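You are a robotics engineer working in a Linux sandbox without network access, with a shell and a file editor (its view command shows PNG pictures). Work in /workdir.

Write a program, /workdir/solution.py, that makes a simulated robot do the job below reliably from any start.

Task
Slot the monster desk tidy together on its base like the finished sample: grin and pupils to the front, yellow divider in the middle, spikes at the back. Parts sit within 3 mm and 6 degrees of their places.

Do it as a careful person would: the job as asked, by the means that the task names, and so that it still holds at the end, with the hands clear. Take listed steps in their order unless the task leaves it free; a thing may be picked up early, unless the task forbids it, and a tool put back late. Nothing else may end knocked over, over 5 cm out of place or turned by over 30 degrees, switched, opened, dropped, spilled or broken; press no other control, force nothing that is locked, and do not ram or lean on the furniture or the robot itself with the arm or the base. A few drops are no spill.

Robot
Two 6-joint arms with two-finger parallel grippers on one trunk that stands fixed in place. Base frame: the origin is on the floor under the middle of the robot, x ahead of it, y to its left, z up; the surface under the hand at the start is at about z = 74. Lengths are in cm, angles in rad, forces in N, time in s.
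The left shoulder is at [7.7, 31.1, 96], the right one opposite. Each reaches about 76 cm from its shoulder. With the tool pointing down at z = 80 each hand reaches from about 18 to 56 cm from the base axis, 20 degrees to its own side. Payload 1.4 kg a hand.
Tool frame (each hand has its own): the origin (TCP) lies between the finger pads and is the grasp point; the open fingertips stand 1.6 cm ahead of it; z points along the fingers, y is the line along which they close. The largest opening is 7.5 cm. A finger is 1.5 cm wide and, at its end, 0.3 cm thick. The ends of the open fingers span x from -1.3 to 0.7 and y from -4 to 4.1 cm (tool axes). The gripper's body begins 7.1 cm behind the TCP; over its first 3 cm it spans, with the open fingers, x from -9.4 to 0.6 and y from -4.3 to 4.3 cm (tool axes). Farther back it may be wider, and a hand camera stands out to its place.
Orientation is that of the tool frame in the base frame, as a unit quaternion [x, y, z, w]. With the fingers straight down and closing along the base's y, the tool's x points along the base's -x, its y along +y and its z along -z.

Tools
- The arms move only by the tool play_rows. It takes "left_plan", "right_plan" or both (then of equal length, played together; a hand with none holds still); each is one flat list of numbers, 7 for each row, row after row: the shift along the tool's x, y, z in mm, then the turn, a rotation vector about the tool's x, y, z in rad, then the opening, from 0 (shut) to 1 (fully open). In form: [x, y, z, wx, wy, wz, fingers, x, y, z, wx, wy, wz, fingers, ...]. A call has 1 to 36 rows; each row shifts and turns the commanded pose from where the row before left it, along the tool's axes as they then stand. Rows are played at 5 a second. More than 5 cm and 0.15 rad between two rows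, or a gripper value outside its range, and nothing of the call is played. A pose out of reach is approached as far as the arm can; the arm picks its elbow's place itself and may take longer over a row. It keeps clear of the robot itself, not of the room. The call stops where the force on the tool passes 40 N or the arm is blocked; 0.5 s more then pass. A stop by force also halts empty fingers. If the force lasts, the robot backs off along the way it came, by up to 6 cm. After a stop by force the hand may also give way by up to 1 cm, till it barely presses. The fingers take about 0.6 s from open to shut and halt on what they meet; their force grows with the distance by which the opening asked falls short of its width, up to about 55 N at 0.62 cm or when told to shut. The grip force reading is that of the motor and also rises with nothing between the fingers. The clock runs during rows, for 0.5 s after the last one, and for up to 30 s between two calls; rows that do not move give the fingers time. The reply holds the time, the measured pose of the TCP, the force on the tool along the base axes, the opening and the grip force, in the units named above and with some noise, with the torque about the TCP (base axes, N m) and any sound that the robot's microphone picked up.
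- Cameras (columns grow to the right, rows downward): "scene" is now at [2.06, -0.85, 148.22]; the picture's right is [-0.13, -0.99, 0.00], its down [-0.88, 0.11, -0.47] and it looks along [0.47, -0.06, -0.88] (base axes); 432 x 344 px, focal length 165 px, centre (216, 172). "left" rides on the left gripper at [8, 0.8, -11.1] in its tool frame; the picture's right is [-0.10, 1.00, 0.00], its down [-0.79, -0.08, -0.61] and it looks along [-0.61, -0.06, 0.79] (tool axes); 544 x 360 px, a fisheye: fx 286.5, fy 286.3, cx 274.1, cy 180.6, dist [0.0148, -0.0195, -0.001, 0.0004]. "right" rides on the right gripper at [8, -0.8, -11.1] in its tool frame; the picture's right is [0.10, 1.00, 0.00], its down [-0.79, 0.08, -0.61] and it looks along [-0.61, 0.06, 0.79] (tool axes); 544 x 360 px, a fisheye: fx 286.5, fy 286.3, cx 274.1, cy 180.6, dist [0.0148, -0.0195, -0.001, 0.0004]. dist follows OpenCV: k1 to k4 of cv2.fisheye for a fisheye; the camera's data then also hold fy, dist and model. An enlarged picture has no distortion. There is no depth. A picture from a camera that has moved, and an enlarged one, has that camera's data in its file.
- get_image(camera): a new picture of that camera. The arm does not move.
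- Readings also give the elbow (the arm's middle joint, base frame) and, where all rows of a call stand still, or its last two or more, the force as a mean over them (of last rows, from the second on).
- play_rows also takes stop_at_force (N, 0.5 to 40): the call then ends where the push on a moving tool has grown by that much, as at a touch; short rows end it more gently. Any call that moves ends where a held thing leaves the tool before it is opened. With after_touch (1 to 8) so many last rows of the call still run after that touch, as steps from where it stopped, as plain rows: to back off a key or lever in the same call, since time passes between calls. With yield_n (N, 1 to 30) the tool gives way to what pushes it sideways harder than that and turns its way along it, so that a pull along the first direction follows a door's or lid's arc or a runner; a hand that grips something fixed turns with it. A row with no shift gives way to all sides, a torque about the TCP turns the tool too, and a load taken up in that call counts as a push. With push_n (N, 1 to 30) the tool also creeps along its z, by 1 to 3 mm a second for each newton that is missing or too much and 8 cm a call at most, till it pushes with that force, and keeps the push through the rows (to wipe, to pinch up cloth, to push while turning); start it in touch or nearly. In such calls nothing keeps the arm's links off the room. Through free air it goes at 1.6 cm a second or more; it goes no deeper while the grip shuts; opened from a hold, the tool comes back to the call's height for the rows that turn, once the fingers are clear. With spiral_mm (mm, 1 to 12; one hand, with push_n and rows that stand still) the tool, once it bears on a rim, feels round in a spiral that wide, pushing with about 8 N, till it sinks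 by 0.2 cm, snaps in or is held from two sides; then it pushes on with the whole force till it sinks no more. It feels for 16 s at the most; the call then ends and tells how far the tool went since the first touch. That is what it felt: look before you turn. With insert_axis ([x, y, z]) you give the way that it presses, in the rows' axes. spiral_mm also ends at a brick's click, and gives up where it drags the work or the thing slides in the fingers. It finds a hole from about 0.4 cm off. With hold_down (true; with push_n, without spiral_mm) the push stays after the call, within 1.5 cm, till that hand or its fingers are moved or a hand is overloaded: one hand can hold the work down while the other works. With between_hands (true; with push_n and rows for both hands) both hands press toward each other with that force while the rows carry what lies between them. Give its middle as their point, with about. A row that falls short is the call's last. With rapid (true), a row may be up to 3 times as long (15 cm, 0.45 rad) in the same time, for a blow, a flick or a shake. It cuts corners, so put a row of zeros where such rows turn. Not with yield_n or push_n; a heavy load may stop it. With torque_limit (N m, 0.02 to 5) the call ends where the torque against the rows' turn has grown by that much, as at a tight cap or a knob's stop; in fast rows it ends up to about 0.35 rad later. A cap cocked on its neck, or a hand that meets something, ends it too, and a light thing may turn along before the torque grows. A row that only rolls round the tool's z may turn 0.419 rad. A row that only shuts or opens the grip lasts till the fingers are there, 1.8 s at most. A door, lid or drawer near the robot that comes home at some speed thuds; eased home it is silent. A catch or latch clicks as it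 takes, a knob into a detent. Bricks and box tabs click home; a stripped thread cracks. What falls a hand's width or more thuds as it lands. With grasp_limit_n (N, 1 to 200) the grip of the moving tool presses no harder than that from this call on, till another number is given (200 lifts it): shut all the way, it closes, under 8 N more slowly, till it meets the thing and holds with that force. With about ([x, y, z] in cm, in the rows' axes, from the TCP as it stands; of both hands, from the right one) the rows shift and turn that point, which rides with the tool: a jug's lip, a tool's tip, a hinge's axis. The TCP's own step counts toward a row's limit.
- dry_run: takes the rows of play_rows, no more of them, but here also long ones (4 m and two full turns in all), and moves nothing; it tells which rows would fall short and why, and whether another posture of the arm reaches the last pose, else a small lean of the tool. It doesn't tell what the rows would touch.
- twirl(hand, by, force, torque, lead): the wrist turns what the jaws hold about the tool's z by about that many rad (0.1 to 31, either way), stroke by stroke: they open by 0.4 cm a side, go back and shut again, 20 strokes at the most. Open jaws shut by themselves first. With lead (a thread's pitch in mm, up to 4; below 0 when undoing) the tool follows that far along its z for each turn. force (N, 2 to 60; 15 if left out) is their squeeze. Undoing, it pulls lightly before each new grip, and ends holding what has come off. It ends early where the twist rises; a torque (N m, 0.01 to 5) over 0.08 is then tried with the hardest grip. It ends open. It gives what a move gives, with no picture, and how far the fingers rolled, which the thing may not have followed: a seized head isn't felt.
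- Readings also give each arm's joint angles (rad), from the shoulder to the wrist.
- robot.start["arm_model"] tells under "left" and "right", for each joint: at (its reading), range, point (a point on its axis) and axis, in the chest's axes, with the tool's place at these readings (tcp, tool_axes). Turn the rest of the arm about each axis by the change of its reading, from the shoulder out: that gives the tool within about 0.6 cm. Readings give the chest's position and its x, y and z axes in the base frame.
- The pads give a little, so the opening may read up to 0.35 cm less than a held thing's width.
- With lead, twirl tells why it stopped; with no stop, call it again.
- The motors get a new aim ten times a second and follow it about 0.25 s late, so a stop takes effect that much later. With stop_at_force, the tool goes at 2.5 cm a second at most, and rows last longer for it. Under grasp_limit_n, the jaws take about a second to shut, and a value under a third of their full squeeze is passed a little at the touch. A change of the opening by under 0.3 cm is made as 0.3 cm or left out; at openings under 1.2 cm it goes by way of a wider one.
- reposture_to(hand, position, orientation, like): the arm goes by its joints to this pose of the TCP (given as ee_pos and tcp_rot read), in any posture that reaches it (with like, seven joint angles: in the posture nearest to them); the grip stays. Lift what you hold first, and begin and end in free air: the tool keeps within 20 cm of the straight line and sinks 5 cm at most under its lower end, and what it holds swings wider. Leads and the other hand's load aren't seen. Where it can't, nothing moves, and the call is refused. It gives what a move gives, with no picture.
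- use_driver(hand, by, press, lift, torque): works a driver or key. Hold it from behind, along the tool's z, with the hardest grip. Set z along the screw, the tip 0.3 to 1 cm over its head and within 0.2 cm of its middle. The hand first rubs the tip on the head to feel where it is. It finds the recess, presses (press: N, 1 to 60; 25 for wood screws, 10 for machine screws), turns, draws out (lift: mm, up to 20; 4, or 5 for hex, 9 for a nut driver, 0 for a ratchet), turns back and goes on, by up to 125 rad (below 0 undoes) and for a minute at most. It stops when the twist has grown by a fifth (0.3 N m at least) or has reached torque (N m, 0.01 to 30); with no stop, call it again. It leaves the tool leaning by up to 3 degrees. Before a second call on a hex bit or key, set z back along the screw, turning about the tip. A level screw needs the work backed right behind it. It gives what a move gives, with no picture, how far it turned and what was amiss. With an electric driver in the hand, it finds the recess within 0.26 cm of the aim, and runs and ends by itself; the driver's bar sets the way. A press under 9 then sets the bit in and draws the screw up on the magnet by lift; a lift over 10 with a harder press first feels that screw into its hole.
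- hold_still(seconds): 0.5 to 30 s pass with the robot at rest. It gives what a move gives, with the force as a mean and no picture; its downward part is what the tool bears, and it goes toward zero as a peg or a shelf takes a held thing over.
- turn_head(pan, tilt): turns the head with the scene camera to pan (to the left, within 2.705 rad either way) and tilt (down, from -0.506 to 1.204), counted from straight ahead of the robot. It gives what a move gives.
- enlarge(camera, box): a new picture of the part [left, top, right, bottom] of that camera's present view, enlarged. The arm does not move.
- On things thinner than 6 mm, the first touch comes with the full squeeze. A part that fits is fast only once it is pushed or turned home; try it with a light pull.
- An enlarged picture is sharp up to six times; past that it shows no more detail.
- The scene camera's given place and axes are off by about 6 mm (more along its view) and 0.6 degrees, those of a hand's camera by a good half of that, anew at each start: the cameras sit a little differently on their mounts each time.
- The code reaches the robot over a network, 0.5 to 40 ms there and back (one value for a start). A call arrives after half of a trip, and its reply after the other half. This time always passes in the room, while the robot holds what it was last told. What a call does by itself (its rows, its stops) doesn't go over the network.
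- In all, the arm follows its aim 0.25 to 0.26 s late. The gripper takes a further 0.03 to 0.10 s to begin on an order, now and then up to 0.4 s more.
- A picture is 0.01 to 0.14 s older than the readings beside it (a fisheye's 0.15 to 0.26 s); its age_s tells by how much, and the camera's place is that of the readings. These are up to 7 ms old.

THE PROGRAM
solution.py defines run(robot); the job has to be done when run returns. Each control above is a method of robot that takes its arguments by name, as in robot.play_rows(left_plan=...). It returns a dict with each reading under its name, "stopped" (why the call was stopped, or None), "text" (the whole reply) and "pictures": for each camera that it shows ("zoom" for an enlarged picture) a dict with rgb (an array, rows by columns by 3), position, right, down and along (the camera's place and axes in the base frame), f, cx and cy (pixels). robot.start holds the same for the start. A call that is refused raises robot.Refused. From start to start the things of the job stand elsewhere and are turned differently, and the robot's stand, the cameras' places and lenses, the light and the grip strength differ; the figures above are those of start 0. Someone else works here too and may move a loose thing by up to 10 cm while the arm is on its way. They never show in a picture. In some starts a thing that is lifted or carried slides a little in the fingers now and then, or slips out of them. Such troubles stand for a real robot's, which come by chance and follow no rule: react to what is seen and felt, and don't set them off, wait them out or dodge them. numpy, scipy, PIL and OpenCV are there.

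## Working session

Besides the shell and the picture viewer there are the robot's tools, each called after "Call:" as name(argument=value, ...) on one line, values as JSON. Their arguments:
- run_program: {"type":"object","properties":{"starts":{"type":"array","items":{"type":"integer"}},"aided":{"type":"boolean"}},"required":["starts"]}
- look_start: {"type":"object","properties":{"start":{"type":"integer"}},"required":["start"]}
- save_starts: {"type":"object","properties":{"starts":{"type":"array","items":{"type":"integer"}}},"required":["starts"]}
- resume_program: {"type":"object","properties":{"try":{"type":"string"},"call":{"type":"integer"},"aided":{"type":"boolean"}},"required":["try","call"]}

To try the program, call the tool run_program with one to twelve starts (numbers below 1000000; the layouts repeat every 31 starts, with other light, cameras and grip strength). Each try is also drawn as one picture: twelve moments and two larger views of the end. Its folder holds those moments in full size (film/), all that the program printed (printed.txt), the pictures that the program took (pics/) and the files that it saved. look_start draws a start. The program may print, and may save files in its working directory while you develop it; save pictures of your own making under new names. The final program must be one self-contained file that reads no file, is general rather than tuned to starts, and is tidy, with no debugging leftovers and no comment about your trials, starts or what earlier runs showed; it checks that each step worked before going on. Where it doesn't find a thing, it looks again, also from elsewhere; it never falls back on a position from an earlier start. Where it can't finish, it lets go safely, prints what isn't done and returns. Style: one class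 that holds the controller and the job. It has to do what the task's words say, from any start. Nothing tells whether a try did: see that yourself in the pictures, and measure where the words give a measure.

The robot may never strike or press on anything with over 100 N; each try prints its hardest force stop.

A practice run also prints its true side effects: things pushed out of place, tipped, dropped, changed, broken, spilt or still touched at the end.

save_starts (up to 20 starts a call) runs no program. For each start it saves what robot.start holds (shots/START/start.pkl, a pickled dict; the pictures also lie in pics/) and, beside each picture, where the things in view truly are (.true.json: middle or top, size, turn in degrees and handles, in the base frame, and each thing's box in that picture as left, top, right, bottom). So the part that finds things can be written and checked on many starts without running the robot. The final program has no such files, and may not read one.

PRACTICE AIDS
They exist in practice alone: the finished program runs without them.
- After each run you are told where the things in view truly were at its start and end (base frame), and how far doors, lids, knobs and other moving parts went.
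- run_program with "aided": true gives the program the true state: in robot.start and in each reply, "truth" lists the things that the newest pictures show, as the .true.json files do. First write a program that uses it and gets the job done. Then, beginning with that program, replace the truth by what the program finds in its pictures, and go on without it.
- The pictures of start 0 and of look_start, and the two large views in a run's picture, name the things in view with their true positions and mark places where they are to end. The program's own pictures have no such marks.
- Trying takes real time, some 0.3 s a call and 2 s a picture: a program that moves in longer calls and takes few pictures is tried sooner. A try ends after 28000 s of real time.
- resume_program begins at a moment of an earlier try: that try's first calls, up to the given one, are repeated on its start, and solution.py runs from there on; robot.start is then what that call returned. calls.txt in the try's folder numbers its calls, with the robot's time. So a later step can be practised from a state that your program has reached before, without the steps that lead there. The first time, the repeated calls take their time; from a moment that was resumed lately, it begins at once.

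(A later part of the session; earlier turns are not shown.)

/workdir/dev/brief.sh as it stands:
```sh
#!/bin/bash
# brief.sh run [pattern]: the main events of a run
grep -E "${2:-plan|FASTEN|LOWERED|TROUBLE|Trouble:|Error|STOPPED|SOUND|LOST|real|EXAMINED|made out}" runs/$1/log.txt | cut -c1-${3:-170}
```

```bash
cd /workdir && cat src/40_survey.py
```

```text
    # ---------------------------------------------------------------- finding things

    def head_view(self, middle, size):
        """Enlarged head pictures of an area of the table, joined into one view from above."""
        picture = self.read(self.robot.get_image(camera="scene"))["pictures"]["scene"]
        head, (height, width) = self.camera_pose(picture), picture["rgb"].shape[:2]
        lens = Record(pose=head, focal=picture["f"], centre=np.r_[picture["cx"], picture["cy"]])
        above = Record(pose=frame(-Y, -X, -Z, head[:3, 3]), centre=np.zeros(2),
                       focal=MAP_SCALE * (head[2, 3] - BOARD_Z))
        extent = (np.array(size[::-1]) * MAP_SCALE).astype(int)
        above.centre = extent / 2 - self.project(above, [*middle[:2], BOARD_Z])
        grid = np.stack(np.meshgrid(*(np.arange(count) + 0.5 for count in extent)), axis=-1)
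        ground = self.unproject(above, grid, BOARD_Z)
        rays = (self.project(lens, ground) - lens.centre) / lens.focal
        mosaic = np.float32(self.sample(picture["rgb"], rays * lens.focal + lens.centre - 0.5))
        tile = np.array([0.54, 0.43]) * lens.focal
        pixels = rays.reshape(-1, 2) * lens.focal + lens.centre
        low, high = np.percentile(pixels, (1, 99), axis=0)
        starts = [np.linspace(a, b - c, int(np.ceil((b - a) / c - 0.1)))
                  for a, b, c in zip(low, high, tile)]
        for corner in itertools.product(*starts):
            corner = np.clip(corner, 0, (width, height) - tile - 0.01)
            reply = self.robot.enlarge(camera="scene", box=[*corner, *(corner + tile)])
            zoom = self.read(reply)["pictures"]["zoom"]
            spots = rays * zoom["f"] + (zoom["cx"] - 0.5, zoom["cy"] - 0.5)
            covered = ((spots > 0) & (spots < np.array(zoom["rgb"].shape[1::-1]) - 1)).all(axis=-1)
            sharp = self.sample(zoom["rgb"], spots, cv2.INTER_CUBIC)[covered]
            if covered.any():
                mosaic[covered] = sharp * np.median((mosaic[covered] + 1) / (sharp + 1.0))
        return self.make_view("scene", mosaic, above.focal, above.centre, above.pose)

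    def covered(self, view, bodies, margin):
        """The pixels that these bodies fill, with a margin in pixels."""
        mask = np.zeros(view.label.shape, np.uint8)
        for body in bodies:
            for piece in body.shape.solids:
                pixels = self.project(view, place(body.pose, piece.corners))
                cv2.fillConvexPoly(mask, cv2.convexHull(np.round(pixels).astype(np.int32)), 1)
        return cv2.dilate(mask, np.ones((2 * margin + 1,) * 2, np.uint8)) > 0

    @staticmethod
    def patches(mask, width):
        """Numbers a mask's patches that are at least this wide; gives their sizes and centres."""
        mask = cv2.morphologyEx(np.uint8(mask), cv2.MORPH_OPEN, np.ones((width, width), np.uint8))
        _, numbers, stats, centres = cv2.connectedComponentsWithStats(mask)
        return numbers, stats[:, cv2.CC_STAT_AREA], centres

    def blobs(self, view, paint, height):
        """Where patches of paint lie if they are at that height, those of a panel's size first."""
        found, spots = [], []
        for mask, width in ((paint == 1, 3), (paint > 0, int(1.5 * self.scale(view)))):
            _, sizes, centres = self.patches(mask, width)
            places = self.unproject(view, centres, height)
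            areas = sizes * ((places - view.pose[:3, 3]) @ view.pose[:3, 2] / view.focal) ** 2
            found += [(abs(area - 130), *spot) for area, spot in zip(areas[1:], places[1:])
                      if 4 < area < 400]
        for _, *spot in sorted(found):
            if all(length(other - spot) > 3 for other in spots):
                spots.append(np.array(spot))
        return spots

    @staticmethod
    def scale(view):
        """Roughly how many pixels a centimetre of the board takes up."""
        return view.focal * max(-view.pose[2, 2], 0.3) / (view.pose[2, 3] - BOARD_Z)

    def guesses(self, view, body, rests, spot, radius):
        """Scored poses of a body near a spot, one for each way of resting and heading."""
        pixel = length(view.pose[:3, 3] - spot) / view.focal
        pitch = max(radius / 28, 2 * pixel)
        line = np.arange(-radius, radius + pitch / 2, pitch)
        offsets, found = np.stack(np.meshgrid(line, line, [0]), axis=-1).reshape(-1, 3), []
        for rest in rests:
            body.pose = shift(*(spot - place(rest, body.shape.middle))[:2]) @ rest
            edges = self.outline(view, body, alone=radius > 4)
            if len(edges) > 12:
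                share, edges = min(1, len(edges) / 30), edges[::len(edges) // 90 + 1]
                pixels, normals, flow = self.trace(view, body.pose, edges)
                moved = pixels + np.moveaxis(flow[..., :3] @ rest[:3, :3].T @ offsets.T, -1, 0)
                score = self.nearness(view, edges, moved, normals, max(2.0, pitch / pixel))
                found.append((share * score.max(), shift(*offsets[score.argmax()]) @ body.pose))
        return found

    def best_fit(self, view, body, poses, doubts, least=0.0, favour=0.0):
        """Fits a body from each pose in turn and keeps the fit that the view bears out best.

        The first pose may be favoured by some support.
        """
        before, anchor, results = self.snapshot(), body.anchor, []
        for pose in poses:
            self.assume(body, pose, doubts(pose))
            self.fit(view, [body])
            merit = (body.support - 0.35 + favour * (not results)) * np.sqrt(len(body.spots))
            results.append((merit, body.support, pose, self.snapshot()))
            self.restore(before, view)
        merit, support, pose, after = max(results, key=lambda result: result[0], default=[0] * 4)
        found = support >= least and merit >= 1.5
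        body.anchor, body.support = pose if found else anchor, support
        self.restore(after if found else before, view, [body])
        return found

    def discover(self, view, body, guesses, doubts, trials=4, least=0.5):
        """Adds a body to what is known if one of the best guesses at its pose proves right."""
        poses = [pose for _, pose in sorted(guesses, key=lambda guess: -guess[0])[:trials]]
        found = self.best_fit(view, body, poses, doubts, least)
        self.bodies += [body] * bool(found)
        return found

    @staticmethod
    def headings(rest, step, end=360):
        return [turn(Z * (angle - 90) * DEGREE) @ rest for angle in np.arange(0, end, step)]

    @staticmethod
    def resting(cm, degrees, sink=0.03, lean=0.3):
        """The doubts of a thing that rests on something level, as a function of its pose."""
        return lambda pose: np.kron(np.eye(2), np.abs(pose[:3, :3].T)) @ doubt(
            (cm, cm, sink), (lean, lean, degrees))

    def find_set_up(self, view):
        """Finds the sample, the panels in their stands, the base and the board."""
        upright, known = shift(z=BOARD_Z), [body.kind for body in self.bodies]
        colours = {"sample": ORANGE, **PANEL_COLOURS}
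        for kind in ("sample", "side", "side", "spiked", "divider", "face"):
            if kind in known:
                known.remove(kind)
                continue
            body = self.new_body(kind)
            free = ~self.covered(view, self.landmarks(), 3)
            rests = self.headings(upright, 10, 360 if kind in ("sample", "face") else 180)
            spots = self.blobs(view, (view.label == colours[kind]) & free, BOARD_Z + 5)[:3]
            guesses = [guess for spot in spots for guess in self.guesses(
                view, body, rests, spot, 10 if kind == "sample" else 5)]
            if self.discover(view, body, guesses, self.resting(0.6, 5)) and kind != "sample":
                self.bodies.append(self.fixture("stand", body.pose))
        if self.bodies and not self.base:
            base = self.new_body("base")
            spot = np.mean([body.pose[:3, 3] for body in self.bodies], axis=0)
            rests = self.headings(turn(-Z * np.pi / 2) @ upright, 10, 180)
            guesses = self.guesses(view, base, rests, spot, 22)
            if self.discover(view, base, guesses, self.resting(0.8, 5, 0.01, 0.05)):
                self.base, self.board = base, self.new_body("board")
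                self.assume(self.board, base.pose, doubt((1.5, 1.5, 0.01), (0.02, 0.02, 0.5)))
                self.bodies.append(self.board)
                self.fit(view, self.landmarks())
                self.fit(view, [self.board])
                self.bodies.append(self.fixture("room", self.board.pose))

    def follow_base(self, view):
        """Finds the base again, with all that stands on it, should it have been moved."""
        before = self.snapshot()
        for cm, bodies in itertools.product((0.02, 1.5, 5, 5, 5), (self.assembly(), [self.base])):
            self.jostle(cm, 3 * cm)
            self.fit(view, bodies)
            if self.base.support > 0.5:
                return
            self.restore(before, view)
        raise Trouble("the base is not to be seen")

    def white_spots(self, view, known):
        """Where pale patches lie that are small in every direction, the likeliest first."""
        blue, free, scale = view.image[..., 2], np.float32(~known), self.scale(view)
        nearby, share = (cv2.blur(image, (int(4 * scale),) * 2) for image in (blue * free, free))
        blue = np.where(known, nearby / (share + 1e-3), blue)
        bar = np.eye(int(4.2 * scale) | 1, dtype=np.uint8)
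        level = np.ones((1, int(5.5 * scale) | 1), np.uint8)
        ground = np.max([cv2.morphologyEx(blue, cv2.MORPH_OPEN, way)
                         for way in (bar, bar[::-1], level, level.T)], axis=0)
        contrast = (blue + 20) / (ground + 20) - 1
        white = (view.label == GREY) & (contrast > 0.06) & ~known
        numbers, sizes, centres = self.patches(white, int(0.5 * scale) + 1)
        found = [(contrast[numbers == i].mean() * min(area / 5, 1), i)
                 for i, area in enumerate(sizes / scale ** 2) if i and 1 < area < 30]
        return [self.unproject(view, centres[i], BOARD_Z + 1.2) for _, i in sorted(found)[::-1]]

    def hints(self, view, kind):
        """Spots near the board at which the view shows what may be an unknown part of this kind."""
        margin = int(0.7 * self.scale(view))
        if kind == "eye":
            bodies = self.landmarks() + self.named("eye") + self.grippers()
            spots = self.white_spots(view, self.covered(view, bodies, margin))
        else:
            known = self.covered(view, self.named("sample", kind), margin)
            spots = self.blobs(view, self.paint(view, PANEL_COLOURS[kind]) * ~known, BOARD_Z + 2)
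        return [spot for spot in spots
                if (np.abs(place(inverse(self.board.pose), spot)) < (54, 24, 9)).all()]

    def floor_heights(self, spot, margin):
        """The heights of the surfaces within a margin of a spot."""
        outside = (np.abs(place(inverse(self.board.pose), spot)) - self.board.shape.high)[:2].max()
        surfaces = {BOARD_Z: outside < margin, TABLE_Z: outside > -margin}
        return [height for height, there in surfaces.items() if there]

    @staticmethod
    def lowest(body, pose):
        return place(pose, np.vstack([piece.corners for piece in body.shape.solids]))[:, 2].min()

    def grounded(self, body, pose, height):
        """The pose, raised or lowered till the body touches a level surface."""
        return shift(z=height - self.lowest(body, pose)) @ pose

    def pupil_seen(self, view, eye):
        """Turns an eye's estimate so that its pupil is where the view shows it, if it does."""
        facing = unit(place(inverse(eye.pose), view.pose[:3, 3]) - EYE_MIDDLE * Z)[1]
        ring = np.array([(np.cos(a), 0, np.sin(a)) for a in np.arange(12) * np.pi / 6])
        middle = np.array([0, np.sign(facing) * EYE_THICKNESS / 2, 1.44])
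        points = place(eye.pose, middle + np.vstack([0.45 * ring, 1.05 * ring]))
        hidden = self.hidden(points, view.pose[:3, 3], self.bodies + self.grippers())
        if abs(facing) < 0.3 or hidden.sum() > 6:
            return False
        inner, outer = self.sample(view.image, self.project(view, points).reshape(2, -1, 2))[..., 1]
        if (np.mean(inner < 0.9 * outer) > 0.6) != (facing < 0):
            self.assume(eye, eye.pose @ HALF_TURN, doubt(0.1, 2), eye.holder)
        return True

    def find_flat(self, view, eye):
        """Tries an eye at every roll, which only its flat gives away; upright is likeliest."""
        floor = self.lowest(eye, eye.pose)
        sight, poses = unit(place(eye.pose, EYE_MIDDLE * Z) - view.pose[:3, 3]), []
        first = np.arctan2(*eye.pose[2, ::2]) if abs(eye.pose[2, 1]) < 0.7 else 0
        for angle in first + np.arange(20) * np.pi / 10:
            pose = eye.pose @ turn(Y * angle, EYE_MIDDLE * Z)
            rise = floor - self.lowest(eye, pose)
            poses.append(shift(*sight * rise / min(sight[2], -0.3)) @ pose)
        self.best_fit(view, eye, poses, lambda pose: doubt(0.15, (2, 5, 2)), favour=0.07)

    def make_out(self, view, kind, spot):
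        """A so far unknown part of this kind that a close view of a spot shows, or None."""
        ways, radius, doubts = ((EYE_RESTS, 1.6, self.resting(0.3, 8, 0.05, 1.5)) if kind == "eye"
                                else (PANEL_RESTS, 3.9, self.resting(0.7, 8, 0.7, 8)))
        body, spots, guesses = self.new_body(kind), self.hints(view, kind)[:2], []
        if kind == "eye" and all(length((spot - hint)[:2]) > 1 for hint in spots):
            spots.append(spot)
        for spot in spots:
            rests = [self.grounded(body, pose, height) for height in self.floor_heights(spot, 1.5)
                     for way in ways for pose in self.headings(way, 15)]
            guesses += self.guesses(view, body, rests, spot, radius)
        return body if self.discover(view, body, guesses, doubts, 12, 0.6) else None

    def look_for(self, kind, spots):
        """Looks closely at one spot after another till no part of this kind is missing."""
        box = 0.6 * SHAPES[kind].radius * block((-1, 1), (-1, 1), (0, 0.3)).corners
        for spot in spots:
            if not self.missing(kind):
                break
            if any(length(body.pose[:3, 3] - spot) < 3.5 for body in self.named(kind)):
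                continue
            for _ in range(2):
                view = self.view_of(spot + box, [(-0.5, 0, 1)], 300)
                self.observe(view)
                hints = [] if kind == "eye" else self.hints(view, kind)
                if not hints or length(hints[0] - spot) < 4:
                    break
                spot = hints[0]
            body = self.make_out(view, kind, spot)
            if body:
                self.examine(body)

    def missing(self, kind):
        return len(self.named(kind)) < sum(name == kind for name, _ in SEATS.values())

    def examine(self, body):
        """Looks at a panel from two sides, or an eye in the face; forgets what is not there."""
        self.unsettle(body, 0.15, 2.0)
        seen = False
        for axis in (1,) if body.kind == "eye" else (1, 0):
            way = body.pose[:3, axis]
            view = self.view_of(place(body.pose, body.shape.box.corners), [Z + way, Z - way])
            if self.observe(view, body) and body.kind == "eye":
                self.find_flat(view, body)
            seen |= body.support > 0.55 and (body.kind != "eye" or self.pupil_seen(view, body))
        if not seen:
            self.forget(body)

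    def review(self, view):
        """Folds a view in and examines each part that it does not bear out."""
        self.observe(view)
        for body in [body for body in self.named("eye", *PANEL_COLOURS)
                     if not body.holder and len(body.spots) > 20 and body.support < 0.5]:
            self.examine(body)

    def view_of(self, points, towards, least=200):
        """Brings a hand's camera to where it sees these points, and takes a picture."""
        nearest_first = sorted(HANDS, key=lambda hand: -HANDS[hand] * points[0, 1])
        for hand in sorted(nearest_first, key=lambda hand: bool(self.load(hand))):
            self.park(OTHER[hand])
            path = self.way_to_view(hand, points, towards, (20, 25, 33, 44))
            if path is not None:
                self.move(hand, path)
                return self.hand_view(hand, points, least)
        raise Trouble("no camera can be brought to look")
```

```bash
cd /workdir && sed -n 375,481p src/10_head.py; cat dev/load.py; cat dev/ed.py; cat dev/x12.py; cat dev/x10.py; cat dev/sum.sh
```

```text
    camera = [(8.6, 0, -11.6, 2.7), (5.5, 0, -13.0, 1.8), (2.5, 0, -13.0, 1.8)]
    return np.vstack([np.c_[points, np.zeros(len(points))], camera])


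def arm_balls(hand, angles):
    """The centres of balls that enclose an arm: eleven along its links, then the hand's."""
    tools, joints, _ = arm_chain(hand, angles)
    links = [(joint, share) for joint in (1, 2) for share in np.arange(0.2, 1.1, 0.2)] + [(3, 1)]
    centres = [joints[:, i] * (1 - share) + joints[:, i + 1] * share for i, share in links]
    return np.concatenate([np.stack(centres, 1), place(tools, HAND_BALLS[:, :3])], axis=1)


def room_between(sets, others, radii):
    """The least gap between each set of balls and one other such set."""
    return (length(sets[:, :, None] - others) - radii - radii[:, None]).min(axis=(1, 2))


SHAPES = {"base": base_shape(), "side": side_shape(), "divider": cross_shape(YELLOW, WALL_HEIGHT),
          "spiked": spiked_shape(), "face": face_shape(), "eye": eye_shape(),
          "board": board_shape(),
          "stand": shape([block((-3.0, 3.0), ys, (0, 2.0)) for ys in ((-1.2, -0.36), (0.36, 1.2))])}
# Round the board: the table, the window wall on the left and other people's things on the right.
SHAPES["room"] = shape([block((-99, 99), (-60, 70), (-20, TABLE_Z - BOARD_Z)),
                        block((-99, -55), (-70, 70), (-20, 99)),
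                        block((54.5, 99), (-10, 70), (-20, 10))])
SHAPES["unknown"] = shape([block((-44, 44), (-18, 18), (0, 12))])
WORK_AREA = shift(47.0, 0, BOARD_Z) @ turn(-Z * np.pi / 2)
FURNITURE = ("board", "room")
PANEL_COLOURS = {"side": PURPLE, "divider": YELLOW, "spiked": ORANGE, "face": GREEN}

# Each seat's kind of part and its pose on the base.
SEATS = {
    "right side": ("side", shift(GROOVE_X, 0, BASE_HEIGHT - GROOVE_DEPTH) @ turn(Z * np.pi / 2)),
    "left side": ("side", shift(-GROOVE_X, 0, BASE_HEIGHT - GROOVE_DEPTH) @ turn(Z * np.pi / 2)),
    "divider": ("divider", shift(0, 0, BASE_HEIGHT)),
    "spikes": ("spiked", shift(0, SLOT_PITCH, BASE_HEIGHT)),
    "face": ("face", shift(0, -SLOT_PITCH, BASE_HEIGHT)),
    "left eye": ("eye", shift(-TAB_X, -SLOT_PITCH, BASE_HEIGHT + WALL_HEIGHT)),
    "right eye": ("eye", shift(TAB_X, -SLOT_PITCH, BASE_HEIGHT + WALL_HEIGHT)),
}
SHAPES["sample"] = joined([(SHAPES["base"], np.eye(4))]
                          + [(SHAPES[kind], pose) for kind, pose in SEATS.values()])
HALF_TURN, QUARTER_TURN = turn(Z * np.pi), turn(X * np.pi / 2)
# For each kind: the heights over its seat at which it enters a joint, and the seats that bear it.
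CROSS_JOINT = ((WALL_HEIGHT, WALL_HEIGHT / 2), ("left side", "right side"))
JOINTS = {"side": ((GROOVE_DEPTH,), ()), "eye": ((TAB_HEIGHT,), ("face",)),
          "divider": CROSS_JOINT, "spiked": CROSS_JOINT, "face": CROSS_JOINT}
# How loose parts may be found: upright, on either face, rolled over or leaning on something.
STEADY_RESTS = [np.eye(4), QUARTER_TURN, inverse(QUARTER_TURN)]
EYE_RESTS = STEADY_RESTS + [turn(Y * roll * DEGREE) for roll in (70, 125, 180)]
PANEL_RESTS = STEADY_RESTS + [turn(X * lean * DEGREE) @ turn(Y * edge_down * np.pi / 2)
                              for lean in (25, -25, 50, -50, 72, -72) for edge_down in range(4)]


def pinches(spot, ahead, closing, width, opening, cost, lean=0.0, firm=True):
    """The two grasps, in a part's axes, whose fingertips reach a spot."""
    return [Record(pose=frame(np.cross(way, ahead), way, ahead, spot - FINGERTIP * ahead),
                   width=width, opening=opening, cost=cost, lean=lean, firm=firm)
            for way in (closing, -closing)]


def panel_grasps(kind, top, places, flank, slot, tooth):
    """Pinches of a panel's faces from all round, and of its outer teeth for when it lies flat.

    A leaning pinch reaches farther, and pulls the panel straight as it is lifted.
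    """
    half, tilts, grasps = SHAPES[kind].high[0], np.arange(-70, 71, 10) * DEGREE, []
    holds = [(x, top - 1.3, 0, lean, 0.12 * (abs(x) - places[0]) + 5 * abs(lean) + 100 * lean ** 2)
             for x in places for lean in np.r_[0, LEANS, -LEANS]]
    for side in (-1, 1):
        holds += [(side * (half - 1.0), flank, -side * 90, 0, 1), (side * 2, 1.3, 180, 0, 1)]
    for (x, z, inward, lean, cost), tilt in itertools.product(holds, tilts):
        ahead = np.sin(inward * DEGREE + tilt) * X - np.cos(inward * DEGREE + tilt) * Z
        spot = np.array([x, 0, z + 2.5 * abs(lean)]) + 1.4 * ahead
        grasps += pinches(spot, ahead, Y, THICKNESS, 2.2 + 3 * abs(lean),
                          cost + 0.5 * tilt ** 2, lean)
    width = half - slot - SLOT_WIDTH / 2
    for side, face, tilt in itertools.product((-1, 1), (-1, 1), tilts):
        spot = np.array([side * (half - width / 2), face * (0.2 - 0.6 * abs(np.sin(tilt))), tooth])
        ahead = face * np.cos(tilt) * Y + np.sin(tilt) * Z
        grasps += pinches(spot, ahead, X, width, width + 0.32, 4 + 3 * tilt ** 2, firm=False)
    return grasps


def eye_grasps():
    """Pinches of an eye's faces and of its rim, from all round."""
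    grasps, middle = [], EYE_MIDDLE * Z
    for angle in np.arange(48) * np.pi / 24:
        ahead = np.sin(angle) * X - np.cos(angle) * Z
        cost = 0.3 * (1 - np.cos(angle))
        for lean in np.r_[0, EYE_LEANS, -EYE_LEANS] if np.cos(angle) > 0.7 else [0]:
            grasps += pinches(middle + (0.7 - 2 * abs(lean)) * ahead, ahead, Y, EYE_THICKNESS,
                              2.9 + 2 * abs(lean), cost + 12 * abs(lean), lean)
        ahead = np.sin(angle) * Y - np.cos(angle) * Z
        for depth in (0.25, 0.8):
            grasps += pinches(middle + depth * ahead, ahead, X, 2 * EYE_RADIUS,
                              4.5, cost + 1.1 - depth)
    return grasps


GRASPS = {"side": panel_grasps("side", GROOVE_DEPTH + WALL_HEIGHT, (2, -2), 3.0, SLOT_PITCH, 6.6),
          "divider": panel_grasps("divider", WALL_HEIGHT, (0, 2, -2, 4, -4), 6.0, GROOVE_X, 1.9),
          "spiked": panel_grasps("spiked", 10.0, (0, 2, -2, 4, -4), 10.1, GROOVE_X, 1.9),
          "face": panel_grasps("face", WALL_HEIGHT, (0, 2, -2, 4, -4), 6.0, GROOVE_X, 1.9),
          "eye": eye_grasps()}


import os; os.environ['OPENBLAS_NUM_THREADS']='1'
import glob,pickle,time,sys
exec(compile(''.join(open(f).read() for f in sorted(glob.glob('/workdir/src/*.py')))+open('/workdir/dev/draw.py').read(),'/workdir/v/all.py','exec'))
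open('/workdir/v/all.py','w').write(''.join(open(f).read() for f in sorted(glob.glob('/workdir/src/*.py')))+open('/workdir/dev/draw.py').read())
np.set_printoptions(precision=2,suppress=True,linewidth=200)
class Fake:
    def __init__(s,n,L):
        s.start=pickle.load(open(f'/workdir/shots/{n}/start.pkl','rb')); s.L=L; s.i=0
    def get_image(s,camera): return {**s.L[0]['state'],'pictures':{'scene':s.L[0]['pic']}}
    def enlarge(s,camera,box):
        s.i=s.i%4+1; return {'pictures':{'zoom':s.L[s.i]['pic']}}
def yaw(P): return np.degrees(np.arctan2(P[1,0],P[0,0]))
def ck(path):
    j=DeskTidyJob.__new__(DeskTidyJob); j.__dict__=pickle.load(open('/workdir/runs/'+path+'.pkl','rb')); j.__dict__.setdefault('base',j.named('base')[0]); j.__dict__.setdefault('board',j.named('board')[0]); j.__dict__.setdefault('setbacks',0); return j
def teleport(j,h,T,w=None):
    a=j.arms[h]; a.angles=j.solve(h,T)[0]; a.reading=arm_chain(h,a.angles)[0]
    if w is not None: a.width=w; a.gripper.shape=gripper_shape(w)
    j.refresh()
def relabel(view):
    hue,depth,value=cv2.split(cv2.cvtColor(view.image,cv2.COLOR_RGB2HSV)); view.distances={}
    view.label[(hue>10)&(hue<np.where(value>185,27.5,23))&(depth>0.52)]=ORANGE
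    view.sheen=np.where((depth>0.09)&(value>170),hue,0)
def legacy(j):
    if not hasattr(j,'slots'): j.slots=[j.allot(np.ones(6)) for _ in range(3)]
def sub(f,a,b,n=1):
    f='/workdir/src/'+[x for x in __import__('os').listdir('/workdir/src') if x.startswith(f)][0]; s=open(f).read(); assert a in s,(f,a); open(f,'w').write(s.replace(a,b,n))
def redef(name,text):
    """replace a method (with its decorators) by new text"""
    import re,glob
    for f in glob.glob('/workdir/src/*.py'):
        s=open(f).read(); m=re.search(r'^(    @\w+\n)?    def '+name+r'\(',s,re.M)
        if m:
            e=re.search(r'(?<=\n)(    @|    def |    # ----|\S)',s[m.end():]); end=m.end()+e.start() if e else len(s)
            open(f,'w').write(s[:m.start()]+(text.strip('\n')+'\n'+('\n' if e else '') if text else '')+s[end:]); return
    raise KeyError(name)
# drop tests: opens the fingers briefly during the first seconds of chosen parts' trips
import random
class Dropper(Dev):
    armed=None
    def take(s,hand,body,grasp):
        first=not body.holder
        if first and s.todo.get(body.kind,0)>0:
            s.todo[body.kind]-=1; s.armed=[hand,body,body.pose[:3,3].copy(),s.rnd.choice([2.6,3,3.3,4.5,5,6,7,8,10,12]),]
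        super().take(hand,body,grasp)
    def play(s,hand,path=(),opening=None,still=0,**o):
        path=np.reshape(path,(-1,6))
        if s.armed and s.armed[0]==hand and s.armed[1].holder==hand and len(path):
            _,body,p0,d=s.armed; a=s.arms[hand]
            tools=arm_chain(hand,path)[0]; far=length(tools[:,:3,3]-a.reading[:3,3]+body.pose[:3,3]-p0)>d
            if far.any():
                k=far.argmax()+1; s.armed=None; w=a.width
                super().play(hand,path[:k]); super().play(hand,path[k:k+2],opening=w+0.7,still=2)
                s.log('DROPPED',body.kind,d); super().play(hand,opening=0,still=4); return False
        return super().play(hand,path,opening,still,**o)
def run(robot):
    j=Dropper(Counter(robot)); j.rnd=random.Random(int(1000*robot.start['left_ee_pos'][0]+10*robot.start['right_ee_pos'][2]))
    j.todo=dict(divider=1,spiked=1); j.todo[j.rnd.choice(['side','face'])]=1; j.todo['eye']=1
    try: j.run()
    except Exception: j.log(traceback.format_exc()); print('EXC',traceback.format_exc()[-200:])
    j.log('real',round(time.time()-j.t0),'cpu',round(time.process_time()),'MB',__import__('resource').getrusage(0).ru_maxrss>>10)
RESUME='/workdir/runs/033_start12/ck412.pkl'
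def rows_for(j,hand,start,path):
    pose,rows=start,[]
    for goal in arm_chain(hand,np.reshape(path,(-1,6)))[0]:
        step,pose=gap(np.eye(4),inverse(pose)@goal),goal; rows.append([*10*step[:3],*step[3:],1.0])
    return np.ravel(rows).tolist()
def experiment(j):
    eye=j.loose('eye')[0]; m=j.plan(eye,'right eye'); j.park(OTHER[m.hand]); h=m.hand
    goal=j.backed_off(eye.pose@m.grasp.pose); path=j.route(h,j.solve(h,goal)[0]); path=path[::-1][::len(path)//30+1][::-1]
    r=j.robot.dry_run(**{h+'_plan':rows_for(j,h,j.arms[h].reading,path)})
    j.log({k:v for k,v in r.items() if k!='pictures'})
    j.log(arm_chain(h,path)[0][:,:3,3]); j.log(arm_chain(h,path[-1])[1])
    for k in range(0,len(path)):
        j.play(h,path[k:k+1],still=1)
        if k>len(path)-12: j.log(k,gap(j.arms[h].reading,arm_chain(h,path[k])[0]),j.readings['text'][:150].split('\nleft_ee')[0])
    j.log(j.readings['text']); j.log(arm_chain(h,j.arms[h].angles)[1],j.arms[h].angles,path[-1])
    j.robot.get_image(camera='scene')
#!/bin/bash
# sum.sh NNN: unusual events of a batch
cd /workdir
for d in runs/$1_*; do r=${d#runs/}; echo "== $r $(tail -1 $d/log.txt | cut -c1-60)"; dev/brief.sh $r "TROUBLE|STOPPED|SOUND|PUT|LOST|LOWERED|DROP|FORGOT|Error" ${2:-110} | grep -v -E "LOWERED -?[0-9]\.[0-9]mm" | sed -E 's/ cam [0-9.]+mm [0-9.]+d//; s/the commanded pose.*//'; done
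```

```bash
cd /workdir && dev/sum.sh 046 130 | sed -n 1,120p | cut -c1-150; grep -n -A8 "def snapshot" src/30_vision.py; grep -n -A8 "def restore" src/30_vision.py
```

```text
== 046_start110 1035.8 #679 real 1132 cpu 236 MB 295
  93.6 #46 DROPPED side 3.3
  96.7 #48 TROUBLE the side slipped out of the left hand
 257.8 #175 DROPPED divider 10
 260.6 #177 TROUBLE the divider slipped out of the left hand
 432.5 #297 DROPPED spiked 6
 435.4 #299 TROUBLE the left hand was stopped on its way
 460.0 #313 TROUBLE the left hand cannot reach its goal
 484.5 #325 TROUBLE the left hand was stopped on its way
 498.2 #337 TROUBLE the left hand was stopped on its way
 511.0 #349 TROUBLE the left hand was stopped on its way
 523.9 #361 TROUBLE the left hand was stopped on its way
 536.1 #373 TROUBLE the left hand was stopped on its way
 750.6 #536 DROPPED eye 5
 754.4 #538 TROUBLE the eye slipped out of the left hand
 996.5 #665 TROUBLE no eye can be brought to its place
1024.5 #677 TROUBLE no eye can be brought to its place
== 046_start146 2603.1 #1278 real 2257 cpu 701 MB 288
 240.9 #168 DROPPED divider 5
 243.9 #170 TROUBLE the divider slipped out of the left hand
 466.7 #314 DROPPED spiked 7
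 469.7 #316 TROUBLE the spiked slipped out of the left hand
 671.8 #445 DROPPED face 4.5
 674.7 #447 TROUBLE the face slipped out of the right hand
 821.2 #552 SOUND heard: thud, thud
 821.2 #552 DROPPED eye 10
 824.3 #554 TROUBLE the eye slipped out of the right hand
 847.6 #575     look 202 right sam:31/1.00 eye:15/0.67 eye*:32/0.26 d[-0.  -0.1 -0.1  0.   0.  -0. ] LOST
 847.6 #575 EXAMINED eye [ 52.1 -21.9  76.2] z [ 0.06  0.83 -0.56] y [-0.99 -0.03 -0.16] FORGOTTEN
 861.7 #579     look 205 right bas:24/0.96 eye:75/0.93 eye*:23/0.22 d[ 0.   0.  -0.1  0.   0.  -0. ] LOST
 861.7 #579 EXAMINED eye [33.  -3.7 75.7] z [-0.2  -0.92  0.34] y [ 0.98 -0.21  0.01] FORGOTTEN
 878.9 #584 EXAMINED eye [ 58.1 -26.2  76.6] z [-0.03 -0.09  1.  ] y [ 1.   -0.02  0.03] FORGOTTEN
 888.2 #588     look 212 right sam:95/0.91 bas:67/0.99 eye:75/0.97 spi:27/0.85 eye*:72/0.20 d[ 0.1 -0.   0.   0.  
 888.2 #588 EXAMINED eye [ 47.9 -19.4  76.4] z [ 0. -0. -1.] y [ 0.98 -0.21  0.  ] FORGOTTEN
 962.9 #616     look 228 right sam:144/0.91 eye*:46/0.28 d[-0.  -0.1 -0.1 -0.  -0.  -0. ] LOST
 962.9 #616 EXAMINED eye [ 52.1 -23.3  76.5] z [-0.03  0.95  0.33] y [-0.99  0.   -0.11] FORGOTTEN
 981.1 #621     look 231 right bas:21/1.00 fac:10/0.70 eye*:66/0.26 d[-0.  0.  0.  0. -0.  0.] LOST
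 981.1 #621 EXAMINED eye [32.5 -0.9 75.7] z [-0.58  0.75  0.31] y [-0.82 -0.55 -0.18] FORGOTTEN
1087.5 #673 EXAMINED eye [ 57.9 -26.3  76.5] z [ 0.    0.99 -0.13] y [-0.99 -0.01 -0.12] FORGOTTEN
1087.5 #673 TROUBLE no eye can be brought to its place
1111.0 #694     look 263 right eye*:75/0.27 d[-0.  0.  0. -0. -0. -0.] LOST
1111.0 #694 EXAMINED eye [ 48.2 -46.2  75.5] z [-0.   -0.01  1.  ] y [0.02 1.   0.01] FORGOTTEN
1131.6 #700     look 268 right sid:13/1.00 bas:51/0.82 fac:44/0.98 eye*:71/0.11 d[ 0.  0.  0.  0.  0. -0.] LOST
1131.6 #700 EXAMINED eye [33.2 -2.9 75.6] z [0.02 0.94 0.34] y [-1.    0.03 -0.03] FORGOTTEN
1143.3 #704 EXAMINED eye [ 51.9 -21.8  76.4] z [-0.04  0.    1.  ] y [ 1.   -0.01  0.04] FORGOTTEN
1173.9 #713     look 279 left eye*:66/0.26 d[ 0.  0.  0. -0.  0.  0.] LOST
1173.9 #713 EXAMINED eye [33.2 12.2 75.8] z [ 0.18 -0.92  0.34] y [0.97 0.22 0.08] FORGOTTEN
1229.5 #736 EXAMINED eye [ 51.3 -21.5  76.7] z [-0.01  0.94  0.35] y [-1.   -0.   -0.02] FORGOTTEN
1249.0 #742     look 297 right sam:68/1.00 eye*:31/0.29 d[-0.  0.  0. -0.  0. -0.] LOST
1249.0 #742 EXAMINED eye [ 52.  -21.8  76.4] z [-0.05  0.01  1.  ] y [-1.    0.01 -0.05] FORGOTTEN
1278.1 #751     look 304 left bas:38/1.00 fac:23/1.00 eye*:59/0.11 d[ 0.  -0.2 -0.   0.   0.  -0.1] LOST
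1278.1 #751 EXAMINED eye [33.1 12.  75.8] z [-0.07  0.94  0.34] y [-1.   -0.06 -0.02] FORGOTTEN
1300.6 #758     look 309 right sam:112/0.70 eye*:75/0.21 d[-0.  0. -0.  0. -0.  0.] LOST
1300.6 #758 EXAMINED eye [ 45.  -37.3  76.6] z [0.57 0.75 0.34] y [-0.81  0.59  0.05] FORGOTTEN
1316.6 #763 TROUBLE no eye can be brought to its place
1339.4 #784     look 318 right eye*:93/0.18 d[ 0. -0.  0.  0. -0. -0.] LOST
1339.4 #784 EXAMINED eye [ 46.6 -46.1  75.6] z [-0.81  0.03 -0.58] y [-0.   -1.   -0.04] FORGOTTEN
1352.3 #788 EXAMINED eye [ 52.1 -21.9  76.2] z [ 0.04  0.83 -0.56] y [-0.99 -0.03 -0.12] FORGOTTEN
1372.4 #794 EXAMINED eye [ 52.  -21.8  76.4] z [-0.04 -0.    1.  ] y [ 1.   -0.    0.04] FORGOTTEN
1402.6 #803     look 335 left bas:90/0.53 div:11/1.00 fac:41/0.98 eye*:75/0.17 d[-0.  -0.4 -0.3 -0.   0.  -0. ] LO
1402.6 #803 EXAMINED eye [33.3 12.2 75.8] z [-0.15  0.93  0.34] y [-0.99 -0.16 -0.  ] FORGOTTEN
1457.8 #826 EXAMINED eye [ 52.  -21.5  76.5] z [-0.02  0.94  0.34] y [-1.    0.01 -0.08] FORGOTTEN
1476.2 #832     look 353 right sam:68/0.96 bas:35/1.00 eye*:37/0.21 d[ 0.  0. -0. -0.  0. -0.] LOST
1476.2 #832 EXAMINED eye [ 52.1 -21.7  76.3] z [-0.04 -0.95  0.31] y [0.99 0.   0.13] FORGOTTEN
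1506.3 #841     look 360 left eye*:75/0.21 d[ 0.  0.  0. -0.  0.  0.] LOST
1506.3 #841 EXAMINED eye [32.9 12.3 75.7] z [ 0.22 -0.91  0.34] y [0.97 0.25 0.05] FORGOTTEN
1540.5 #851 TROUBLE no eye can be brought to its place
1570.2 #874     look 375 right sid:11/1.00 bas:125/0.92 fac:34/0.91 eye*:75/0.29 d[-0.  -0.  -0.1  0.  -0.  -0. ] 
1570.2 #874 EXAMINED eye [33.1 -3.4 75.8] z [-0.19 -0.92  0.35] y [ 0.98 -0.19  0.01] FORGOTTEN
1581.5 #878     look 378 right sam:57/1.00 eye*:32/0.27 d[ 0. -0.  0.  0.  0. -0.] LOST
1581.5 #878 EXAMINED eye [ 51.9 -21.8  76.4] z [-0.04 -0.    1.  ] y [ 1.   -0.01  0.04] FORGOTTEN
1611.1 #887     look 385 left bas:95/0.60 div:9/0.89 fac:39/0.97 eye*:75/0.27 d[ 0.  -0.3 -0.3  0.   0.  -0. ] LOS
1611.1 #887 EXAMINED eye [32.5 12.2 75.8] z [-0.26  0.9   0.34] y [-0.96 -0.27 -0.03] FORGOTTEN
1665.9 #910     look 397 right sam:66/0.98 eye*:25/0.30 d[ 0.  -0.1 -0.  -0.  -0.  -0. ] LOST
1665.9 #910 EXAMINED eye [ 51.9 -21.7  76.3] z [ 0.08  0.81 -0.59] y [-1.    0.07 -0.04] FORGOTTEN
1683.9 #916 EXAMINED eye [ 51.5 -21.9  76. ] z [-0.08 -0.01  1.  ] y [1.   0.01 0.08] FORGOTTEN
1714.6 #925     look 410 left sid:6/1.00 bas:44/0.95 fac:24/0.92 eye*:62/0.14 d[ 0.  -0.1 -0.   0.   0.  -0. ] LOS
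1714.6 #925 EXAMINED eye [33.2 12.1 75.8] z [-0.08  0.94  0.34] y [-1.   -0.08 -0.03] FORGOTTEN
1747.4 #935 TROUBLE no eye can be brought to its place
1776.5 #958     look 425 right sid:12/1.00 bas:126/0.94 fac:36/0.94 eye*:75/0.21 d[-0.  -0.  -0.1  0.  -0.  -0. ] 
1776.5 #958 EXAMINED eye [33.3 -3.4 75.8] z [-0.17 -0.92  0.35] y [ 0.98 -0.18  0.01] FORGOTTEN
1788.1 #962     look 428 right sam:75/1.00 eye*:32/0.26 d[-0.  0.  0. -0. -0. -0.] LOST
1788.1 #962 EXAMINED eye [ 52.  -21.8  76.4] z [-0.05  0.01  1.  ] y [-1.    0.01 -0.05] FORGOTTEN
1816.3 #971     look 435 left bas:90/0.49 div:10/1.00 fac:35/0.97 eye*:75/0.23 d[ 0.   0.2  0.3 -0.  -0.   0.1] LO
1816.3 #971 EXAMINED eye [33.  12.2 75.7] z [ 0.25 -0.91  0.34] y [0.96 0.28 0.02] FORGOTTEN
1878.3 #996     look 449 right sid:12/1.00 bas:126/0.93 fac:38/0.89 eye*:75/0.17 d[ 0.   0.   0.1  0.   0.  -0. ] 
1878.3 #996 EXAMINED eye [33.2 -3.1 75.8] z [0.11 0.94 0.33] y [-0.98  0.15 -0.12] FORGOTTEN
1915.6 #1007     look 458 left bas:88/0.56 div:11/1.00 fac:38/0.97 eye*:75/0.20 d[ 0.   0.2  0.2 -0.2  0.  -0. ] L
1915.6 #1007 EXAMINED eye [32.8 12.2 75.8] z [ 0.28 -0.9   0.34] y [0.95 0.31 0.02] FORGOTTEN
1940.9 #1015     look 463 right eye*:49/0.23 d[ 0.  0.  0.  0.  0. -0.] LOST
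1940.9 #1015 EXAMINED eye [ 39.7 -45.3  75.8] z [-0.05 -0.94  0.35] y [ 1.   -0.02  0.09] FORGOTTEN
1957.0 #1020 TROUBLE no eye can be brought to its place
1980.8 #1041 EXAMINED eye [ 52.2 -21.6  76.5] z [0.   0.93 0.36] y [-1.    0.03 -0.07] FORGOTTEN
1999.0 #1046     look 476 right eye*:55/0.05 d[ 0.  0.  0.  0. -0.  0.] LOST
1999.0 #1046 EXAMINED eye [31.8 -1.1 74.8] z [0.98 0.21 0.01] y [-0.01 -0.    1.  ] FORGOTTEN
2012.2 #1050 EXAMINED eye [ 52.1 -21.8  76.4] z [-0.03 -0.    1.  ] y [ 1.   -0.01  0.03] FORGOTTEN
2041.2 #1059     look 487 left eye*:35/0.08 d[ 0.  0. -0. -0.  0.  0.] LOST
2041.2 #1059 EXAMINED eye [32.8 12.9 75.8] z [-0.35  0.87  0.34] y [-0.89 -0.43  0.18] FORGOTTEN
2095.4 #1082     look 499 right sam:61/0.95 eye*:31/0.22 d[-0.  0. -0.  0.  0.  0.] LOST
2095.4 #1082 EXAMINED eye [ 52.1 -21.8  76.4] z [-0.06 -0.01  1.  ] y [ 1.   -0.02  0.06] FORGOTTEN
2113.8 #1088     look 504 right sam:65/1.00 eye*:25/0.28 d[-0. -0. -0.  0. -0.  0.] LOST
2113.8 #1088 EXAMINED eye [ 52.1 -21.9  76.1] z [ 0.07 -0.82 -0.57] y [ 0.99 -0.    0.12] FORGOTTEN
2141.4 #1097     look 511 left eye*:37/0.11 d[ 0.  0. -0.  0. -0. -0.] LOST
2141.4 #1097 EXAMINED eye [32.5 12.3 75.8] z [-0.37  0.86  0.34] y [-0.9  -0.42  0.08] FORGOTTEN
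2178.1 #1109     look 520 left eye*:47/0.00 d[-0.  0.  0.  0.  0. -0.] LOST
2178.1 #1109 EXAMINED eye [50.8 27.  76.6] z [-0.17  0.92  0.34] y [-0.98 -0.17 -0.01] FORGOTTEN
2178.1 #1109 TROUBLE no eye can be brought to its place
2207.5 #1132     look 527 right sid:11/1.00 bas:127/0.91 fac:35/0.94 eye*:75/0.25 d[-0.  -0.  -0.1  0.   0.  -0. ]
2207.5 #1132 EXAMINED eye [33.1 -3.6 75.7] z [-0.22 -0.91  0.34] y [ 0.97 -0.23  0.01] FORGOTTEN
2219.1 #1136 EXAMINED eye [ 51.9 -21.8  76.3] z [-0.04 -0.    1.  ] y [ 1.   -0.01  0.04] FORGOTTEN
2248.9 #1145     look 538 left eye*:73/0.11 d[ 0. -0.  0.  0. -0.  0.] LOST
2248.9 #1145 EXAMINED eye [32.5 12.5 75.8] z [-0.3   0.89  0.34] y [-0.91 -0.38  0.18] FORGOTTEN
2308.5 #1170     look 552 right sid:13/1.00 bas:52/0.81 fac:44/0.98 eye*:75/0.17 d[ 0.  0.  0.  0.  0. -0.] LOST
2308.5 #1170 EXAMINED eye [33.1 -3.3 75.8] z [0.03 0.95 0.31] y [-0.99  0.07 -0.12] FORGOTTEN
2320.4 #1174     look 555 right sam:61/1.00 eye*:31/0.21 d[ 0. -0.  0.  0.  0. -0.] LOST
2320.4 #1174 EXAMINED eye [ 52.  -21.8  76.4] z [-0.04  0.    1.  ] y [ 1.   -0.01  0.04] FORGOTTEN
2349.6 #1183     look 562 left bas:92/0.51 div:11/1.00 fac:33/0.97 eye*:75/0.15 d[-0.  -0.2 -0.3 -0.   0.   0. ] L
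2349.6 #1183 EXAMINED eye [33.1 12.3 75.7] z [-0.25  0.9   0.35] y [-0.95 -0.29  0.07] FORGOTTEN
2385.0 #1193 TROUBLE no eye can be brought to its place
2408.6 #1214 EXAMINED eye [ 52.7 -21.4  76.6] z [-0.09  0.94  0.34] y [-1.   -0.09 -0.02] FORGOTTEN
260:    def snapshot(self):
261-        return self.estimate.copy(), self.covariance.copy()
262-
263-    def restore(self, snapshot, view, bodies=()):
264-        self.estimate, self.covariance = (values.copy() for values in snapshot)
265-        self.refresh(view, bodies)
263:    def restore(self, snapshot, view, bodies=()):
264-        self.estimate, self.covariance = (values.copy() for values in snapshot)
265-        self.refresh(view, bodies)
```

```bash
cd /workdir && dev/brief.sh 046_start110 "." 150 | awk '$1>425 && $1<505' | cut -c1-170 | head -50; cat dev/t52.py; ls runs/046_start110/*.pkl | xargs -n1 basename | grep ck | tr '\n' ' '; grep -n -A32 "^def arm_angles" src/10_head.py
```

```text
 426.7 #294     steer left 0.16/0.60
 426.7 #294 TAKEN left 0.54 37.0 rise 3.54
 426.7 #295     look 105 left cam 0.0mm 0.00d spi*:136/0.97 d[ 0.2  0.6  0.6  0.2 -0.2 -0.3] 
 432.5 #297 DROPPED spiked 6
 435.4 #299 TROUBLE the left hand was stopped on its way
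 442.0 #308     look 106 None cam 0.2mm 0.01d sam:1065/0.88 sid:130/1.00 spi:275/0.16 fac:330/0.93 bas:331/0.96 eye:93/0.78 eye:75/0.96 sid:183/0.90 d
 442.0 #308 ADVANCE spikes
 442.0 #308 plan spiked left [23.5 38.1 92.5] 1.09 left [ 0.5   0.   -0.87 -0.1   0.    8.87] w 0.6 lean 0 insert cpu 0.0
 442.0 #309     look 107 left cam 1.5mm 0.50d sam:44/0.57 sid:84/1.00 spi*:109/0.74 fac:59/1.00 bas:232/0.99 eye:24/0.71 sid:108/0.99 div:136/0.51 d[-
 460.0 #312     look 108 right cam 1.9mm 0.30d sam:349/0.91 sid:79/0.99 spi*:290/0.98 fac:120/0.91 bas:100/0.84 eye:75/0.88 sid:111/0.99 div:200/0.74 
 460.0 #313     look 109 left cam 7.8mm 1.10d sam:84/0.88 sid:61/0.95 spi:207/0.86 fac:145/0.81 bas:225/0.86 eye:73/0.81 sid:101/0.95 div:89/0.81  
 460.0 #313 TROUBLE the left hand cannot reach its goal
 477.4 #323     look 110 None cam 0.2mm 0.01d sam:1070/0.88 sid:130/1.00 spi:295/0.86 fac:330/0.93 bas:331/0.96 eye:93/0.80 eye:75/0.97 sid:185/0.89 d
 477.4 #323 ADVANCE spikes
 477.4 #323 plan spiked left [21.9 37.2 88.1] 7.01 left [ 0.34  0.   -0.94 -2.07  0.    9.32] w 0.6 lean 10 insert cpu 1.2
 477.4 #324     look 111 left cam 0.4mm 0.16d sid:86/1.00 spi*:127/0.71 bas:166/0.98 sid:13/0.92 div:105/0.78 d[ 0.1  0.2  0.4  0.  -0.1 -0.1] 
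 484.5 #325 TROUBLE the left hand was stopped on its way
 490.0 #334     look 112 None cam 0.1mm 0.01d sam:1070/0.88 sid:130/1.00 spi:216/0.69 fac:330/0.93 bas:331/0.96 eye:93/0.81 eye:75/0.96 sid:185/0.89 d
 490.0 #334 ADVANCE spikes
 490.0 #334 plan spiked left [19.3 36.9 89.8] 7.04 left [ 0.34  0.   -0.94 -2.07  0.    9.32] w 0.6 lean 10 insert cpu 1.2
 490.0 #335     look 113 left cam 0.8mm 0.19d sid:60/0.12 spi*:120/0.86 bas:170/0.44 sid:7/0.14 div:94/0.26 d[ 3.1 -0.4  2.2 -0.2 -6.9  0.6] 
 498.2 #337 TROUBLE the left hand was stopped on its way
 502.4 #346     look 114 None cam 0.1mm 0.01d sam:1066/0.88 sid:130/1.00 spi:240/0.55 fac:330/0.92 bas:331/0.96 eye:93/0.82 eye:75/0.96 sid:185/0.90 d
 502.4 #346 ADVANCE spikes
 502.4 #346 plan spiked left [20.1 36.8 88.5] 6.25 left [ 0.34  0.   -0.94 -2.07  0.    9.32] w 0.6 lean 10 insert cpu 1.2
 502.4 #347     look 115 left cam 1.4mm 1.09d sid:43/1.00 spi*:139/0.78 bas:163/0.99 sid:36/0.86 div:89/0.87 d[ 0.2  0.1  1.4  0.   0.4 -0.6] 
# why no plan: feasible first grasps of a loose part
exec(open('/workdir/dev/load.py').read())
j=ck(sys.argv[1]); kind=sys.argv[2]; j.setbacks=0
print([(t['centre'],t['tilt'],t['yaw']) for t in j.truth if kind in t['name']])
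for b in j.loose(kind):
  print(place(b.pose,b.shape.middle),'z',b.pose[:3,2],'y',b.pose[:3,1]); st=j.origin(b); G=GRASPS[kind]
  for side,h in enumerate(HANDS):
    sl=j.solve(h,np.array([st.tools,shift(z=LIFT)@st.tools,j.backed_off(st.tools)]))[1]
    corners = np.array([(x, y, z) for x, z in ((-9.6, -5.2), (10.5, -9.7)) for y in (-4, 4)]); head=place(st.tools,corners)[...,2].min(axis=1)-TABLE_Z
    m=np.where(head>0,(sl+[[0],[.02],[.04]]).min(axis=0),-9); print(h,(m>0.03).sum())
    for i in np.argsort(-m)[:int(sys.argv[3]) if len(sys.argv)>3 else 6]:
        if m[i]<-0.3: break
        g=G[i]; T=st.tools[i]; qq=j.solve(h,np.array([j.backed_off(T,back) for back in (0,1.5,3,4.5)]))[0]
        print('  ',i,'firm' if g.firm else 'tooth',round(g.lean/DEGREE),'ahead',T[:3,2],'slack',sl[:,i],[(o.kind,float(c.round(2))) for o in j.bodies for c in [j.clearance(h,qq,g.opening,[o],[]).min()] if c<0.15])
ck108.pkl ck154.pkl ck177.pkl ck201.pkl ck230.pkl ck280.pkl ck299.pkl ck308.pkl ck313.pkl ck323.pkl ck325.pkl ck33.pkl ck334.pkl ck337.pkl ck346.pkl ck349.pkl ck358.pkl ck361.pkl ck370.pkl ck373.pkl ck382.pkl ck399.pkl ck448.pkl ck48.pkl ck518.pkl ck538.pkl ck561.pkl ck590.pkl ck621.pkl ck662.pkl ck665.pkl ck674.pkl ck677.pkl ck71.pkl 153:def arm_angles(hand, tools):
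154-    """The joint angles for tool poses, and by how much they keep within the arm's reach."""
155-    side, across, ahead = HANDS[hand], tools[..., :3, 0], tools[..., :3, 2]
156-    wrist = tools[..., :3, 3] - TOOL_OFFSET * across - TOOL_LENGTH * ahead - SHOULDER * (1, side, 1)
157-    heading = np.arctan2(wrist[..., 1], wrist[..., 0])
158-    outward, sideways = arm_plane(heading)
159-    pitch = np.arctan2(dot(ahead, outward), ahead[..., 2]) % (2 * np.pi)
160-    span = wrist - SHOULDER_OFFSET * outward - WRIST_LINK * link(pitch, outward)
161-    bend = (dot(span, span) - UPPER_ARM ** 2 - FOREARM ** 2) / (2 * UPPER_ARM * FOREARM)
162-    bend = np.arccos(np.clip(bend, -1, 1))
163-    lift = np.arctan2(dot(span, outward), span[..., 2]) - np.arctan2(
164-        FOREARM * np.sin(bend), UPPER_ARM + FOREARM * np.cos(bend))
165-    unrolled = np.cross(sideways, link(pitch, outward))
166-    roll = np.arctan2(dot(np.cross(unrolled, across), ahead), dot(unrolled, across))
167-    angles = np.stack([-side * heading, lift, bend + ELBOW_KINK, pitch - lift - bend - ELBOW_KINK,
168-                       np.arccos(np.clip(-side * dot(ahead, sideways), -1, 1)), -side * roll], -1)
169-    slack = np.minimum(angles - JOINT_RANGE[:, 0], JOINT_RANGE[:, 1] - angles).min(axis=-1)
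170-    return angles, np.minimum(slack, (MAX_STRETCH - length(span)) / 10)
171-
172-
173-def arm_chain(hand, angles):
174-    """The tool pose for joint angles, and each joint's place and axis."""
175-    side = HANDS[hand]
176-    heading, lift, bend, flex, swing, roll = np.moveaxis(angles, -1, 0)
177-    outward, sideways = arm_plane(-side * heading)
178-    last = link(lift + bend + flex, outward)
179-    joints = SHOULDER * (1, side, 1) + np.cumsum(np.stack(
180-        [0 * last, SHOULDER_OFFSET * outward, UPPER_ARM * link(lift, outward),
181-         FOREARM * link(lift + bend - ELBOW_KINK, outward), WRIST_LINK * last, 0 * last], -2), -2)
182-    ahead = np.sin(swing)[..., None] * last - side * np.cos(swing)[..., None] * sideways
183-    unrolled = np.cross(sideways, last)
184-    across = (np.cos(roll)[..., None] * unrolled
185-              - side * np.sin(roll)[..., None] * np.cross(ahead, unrolled))
```

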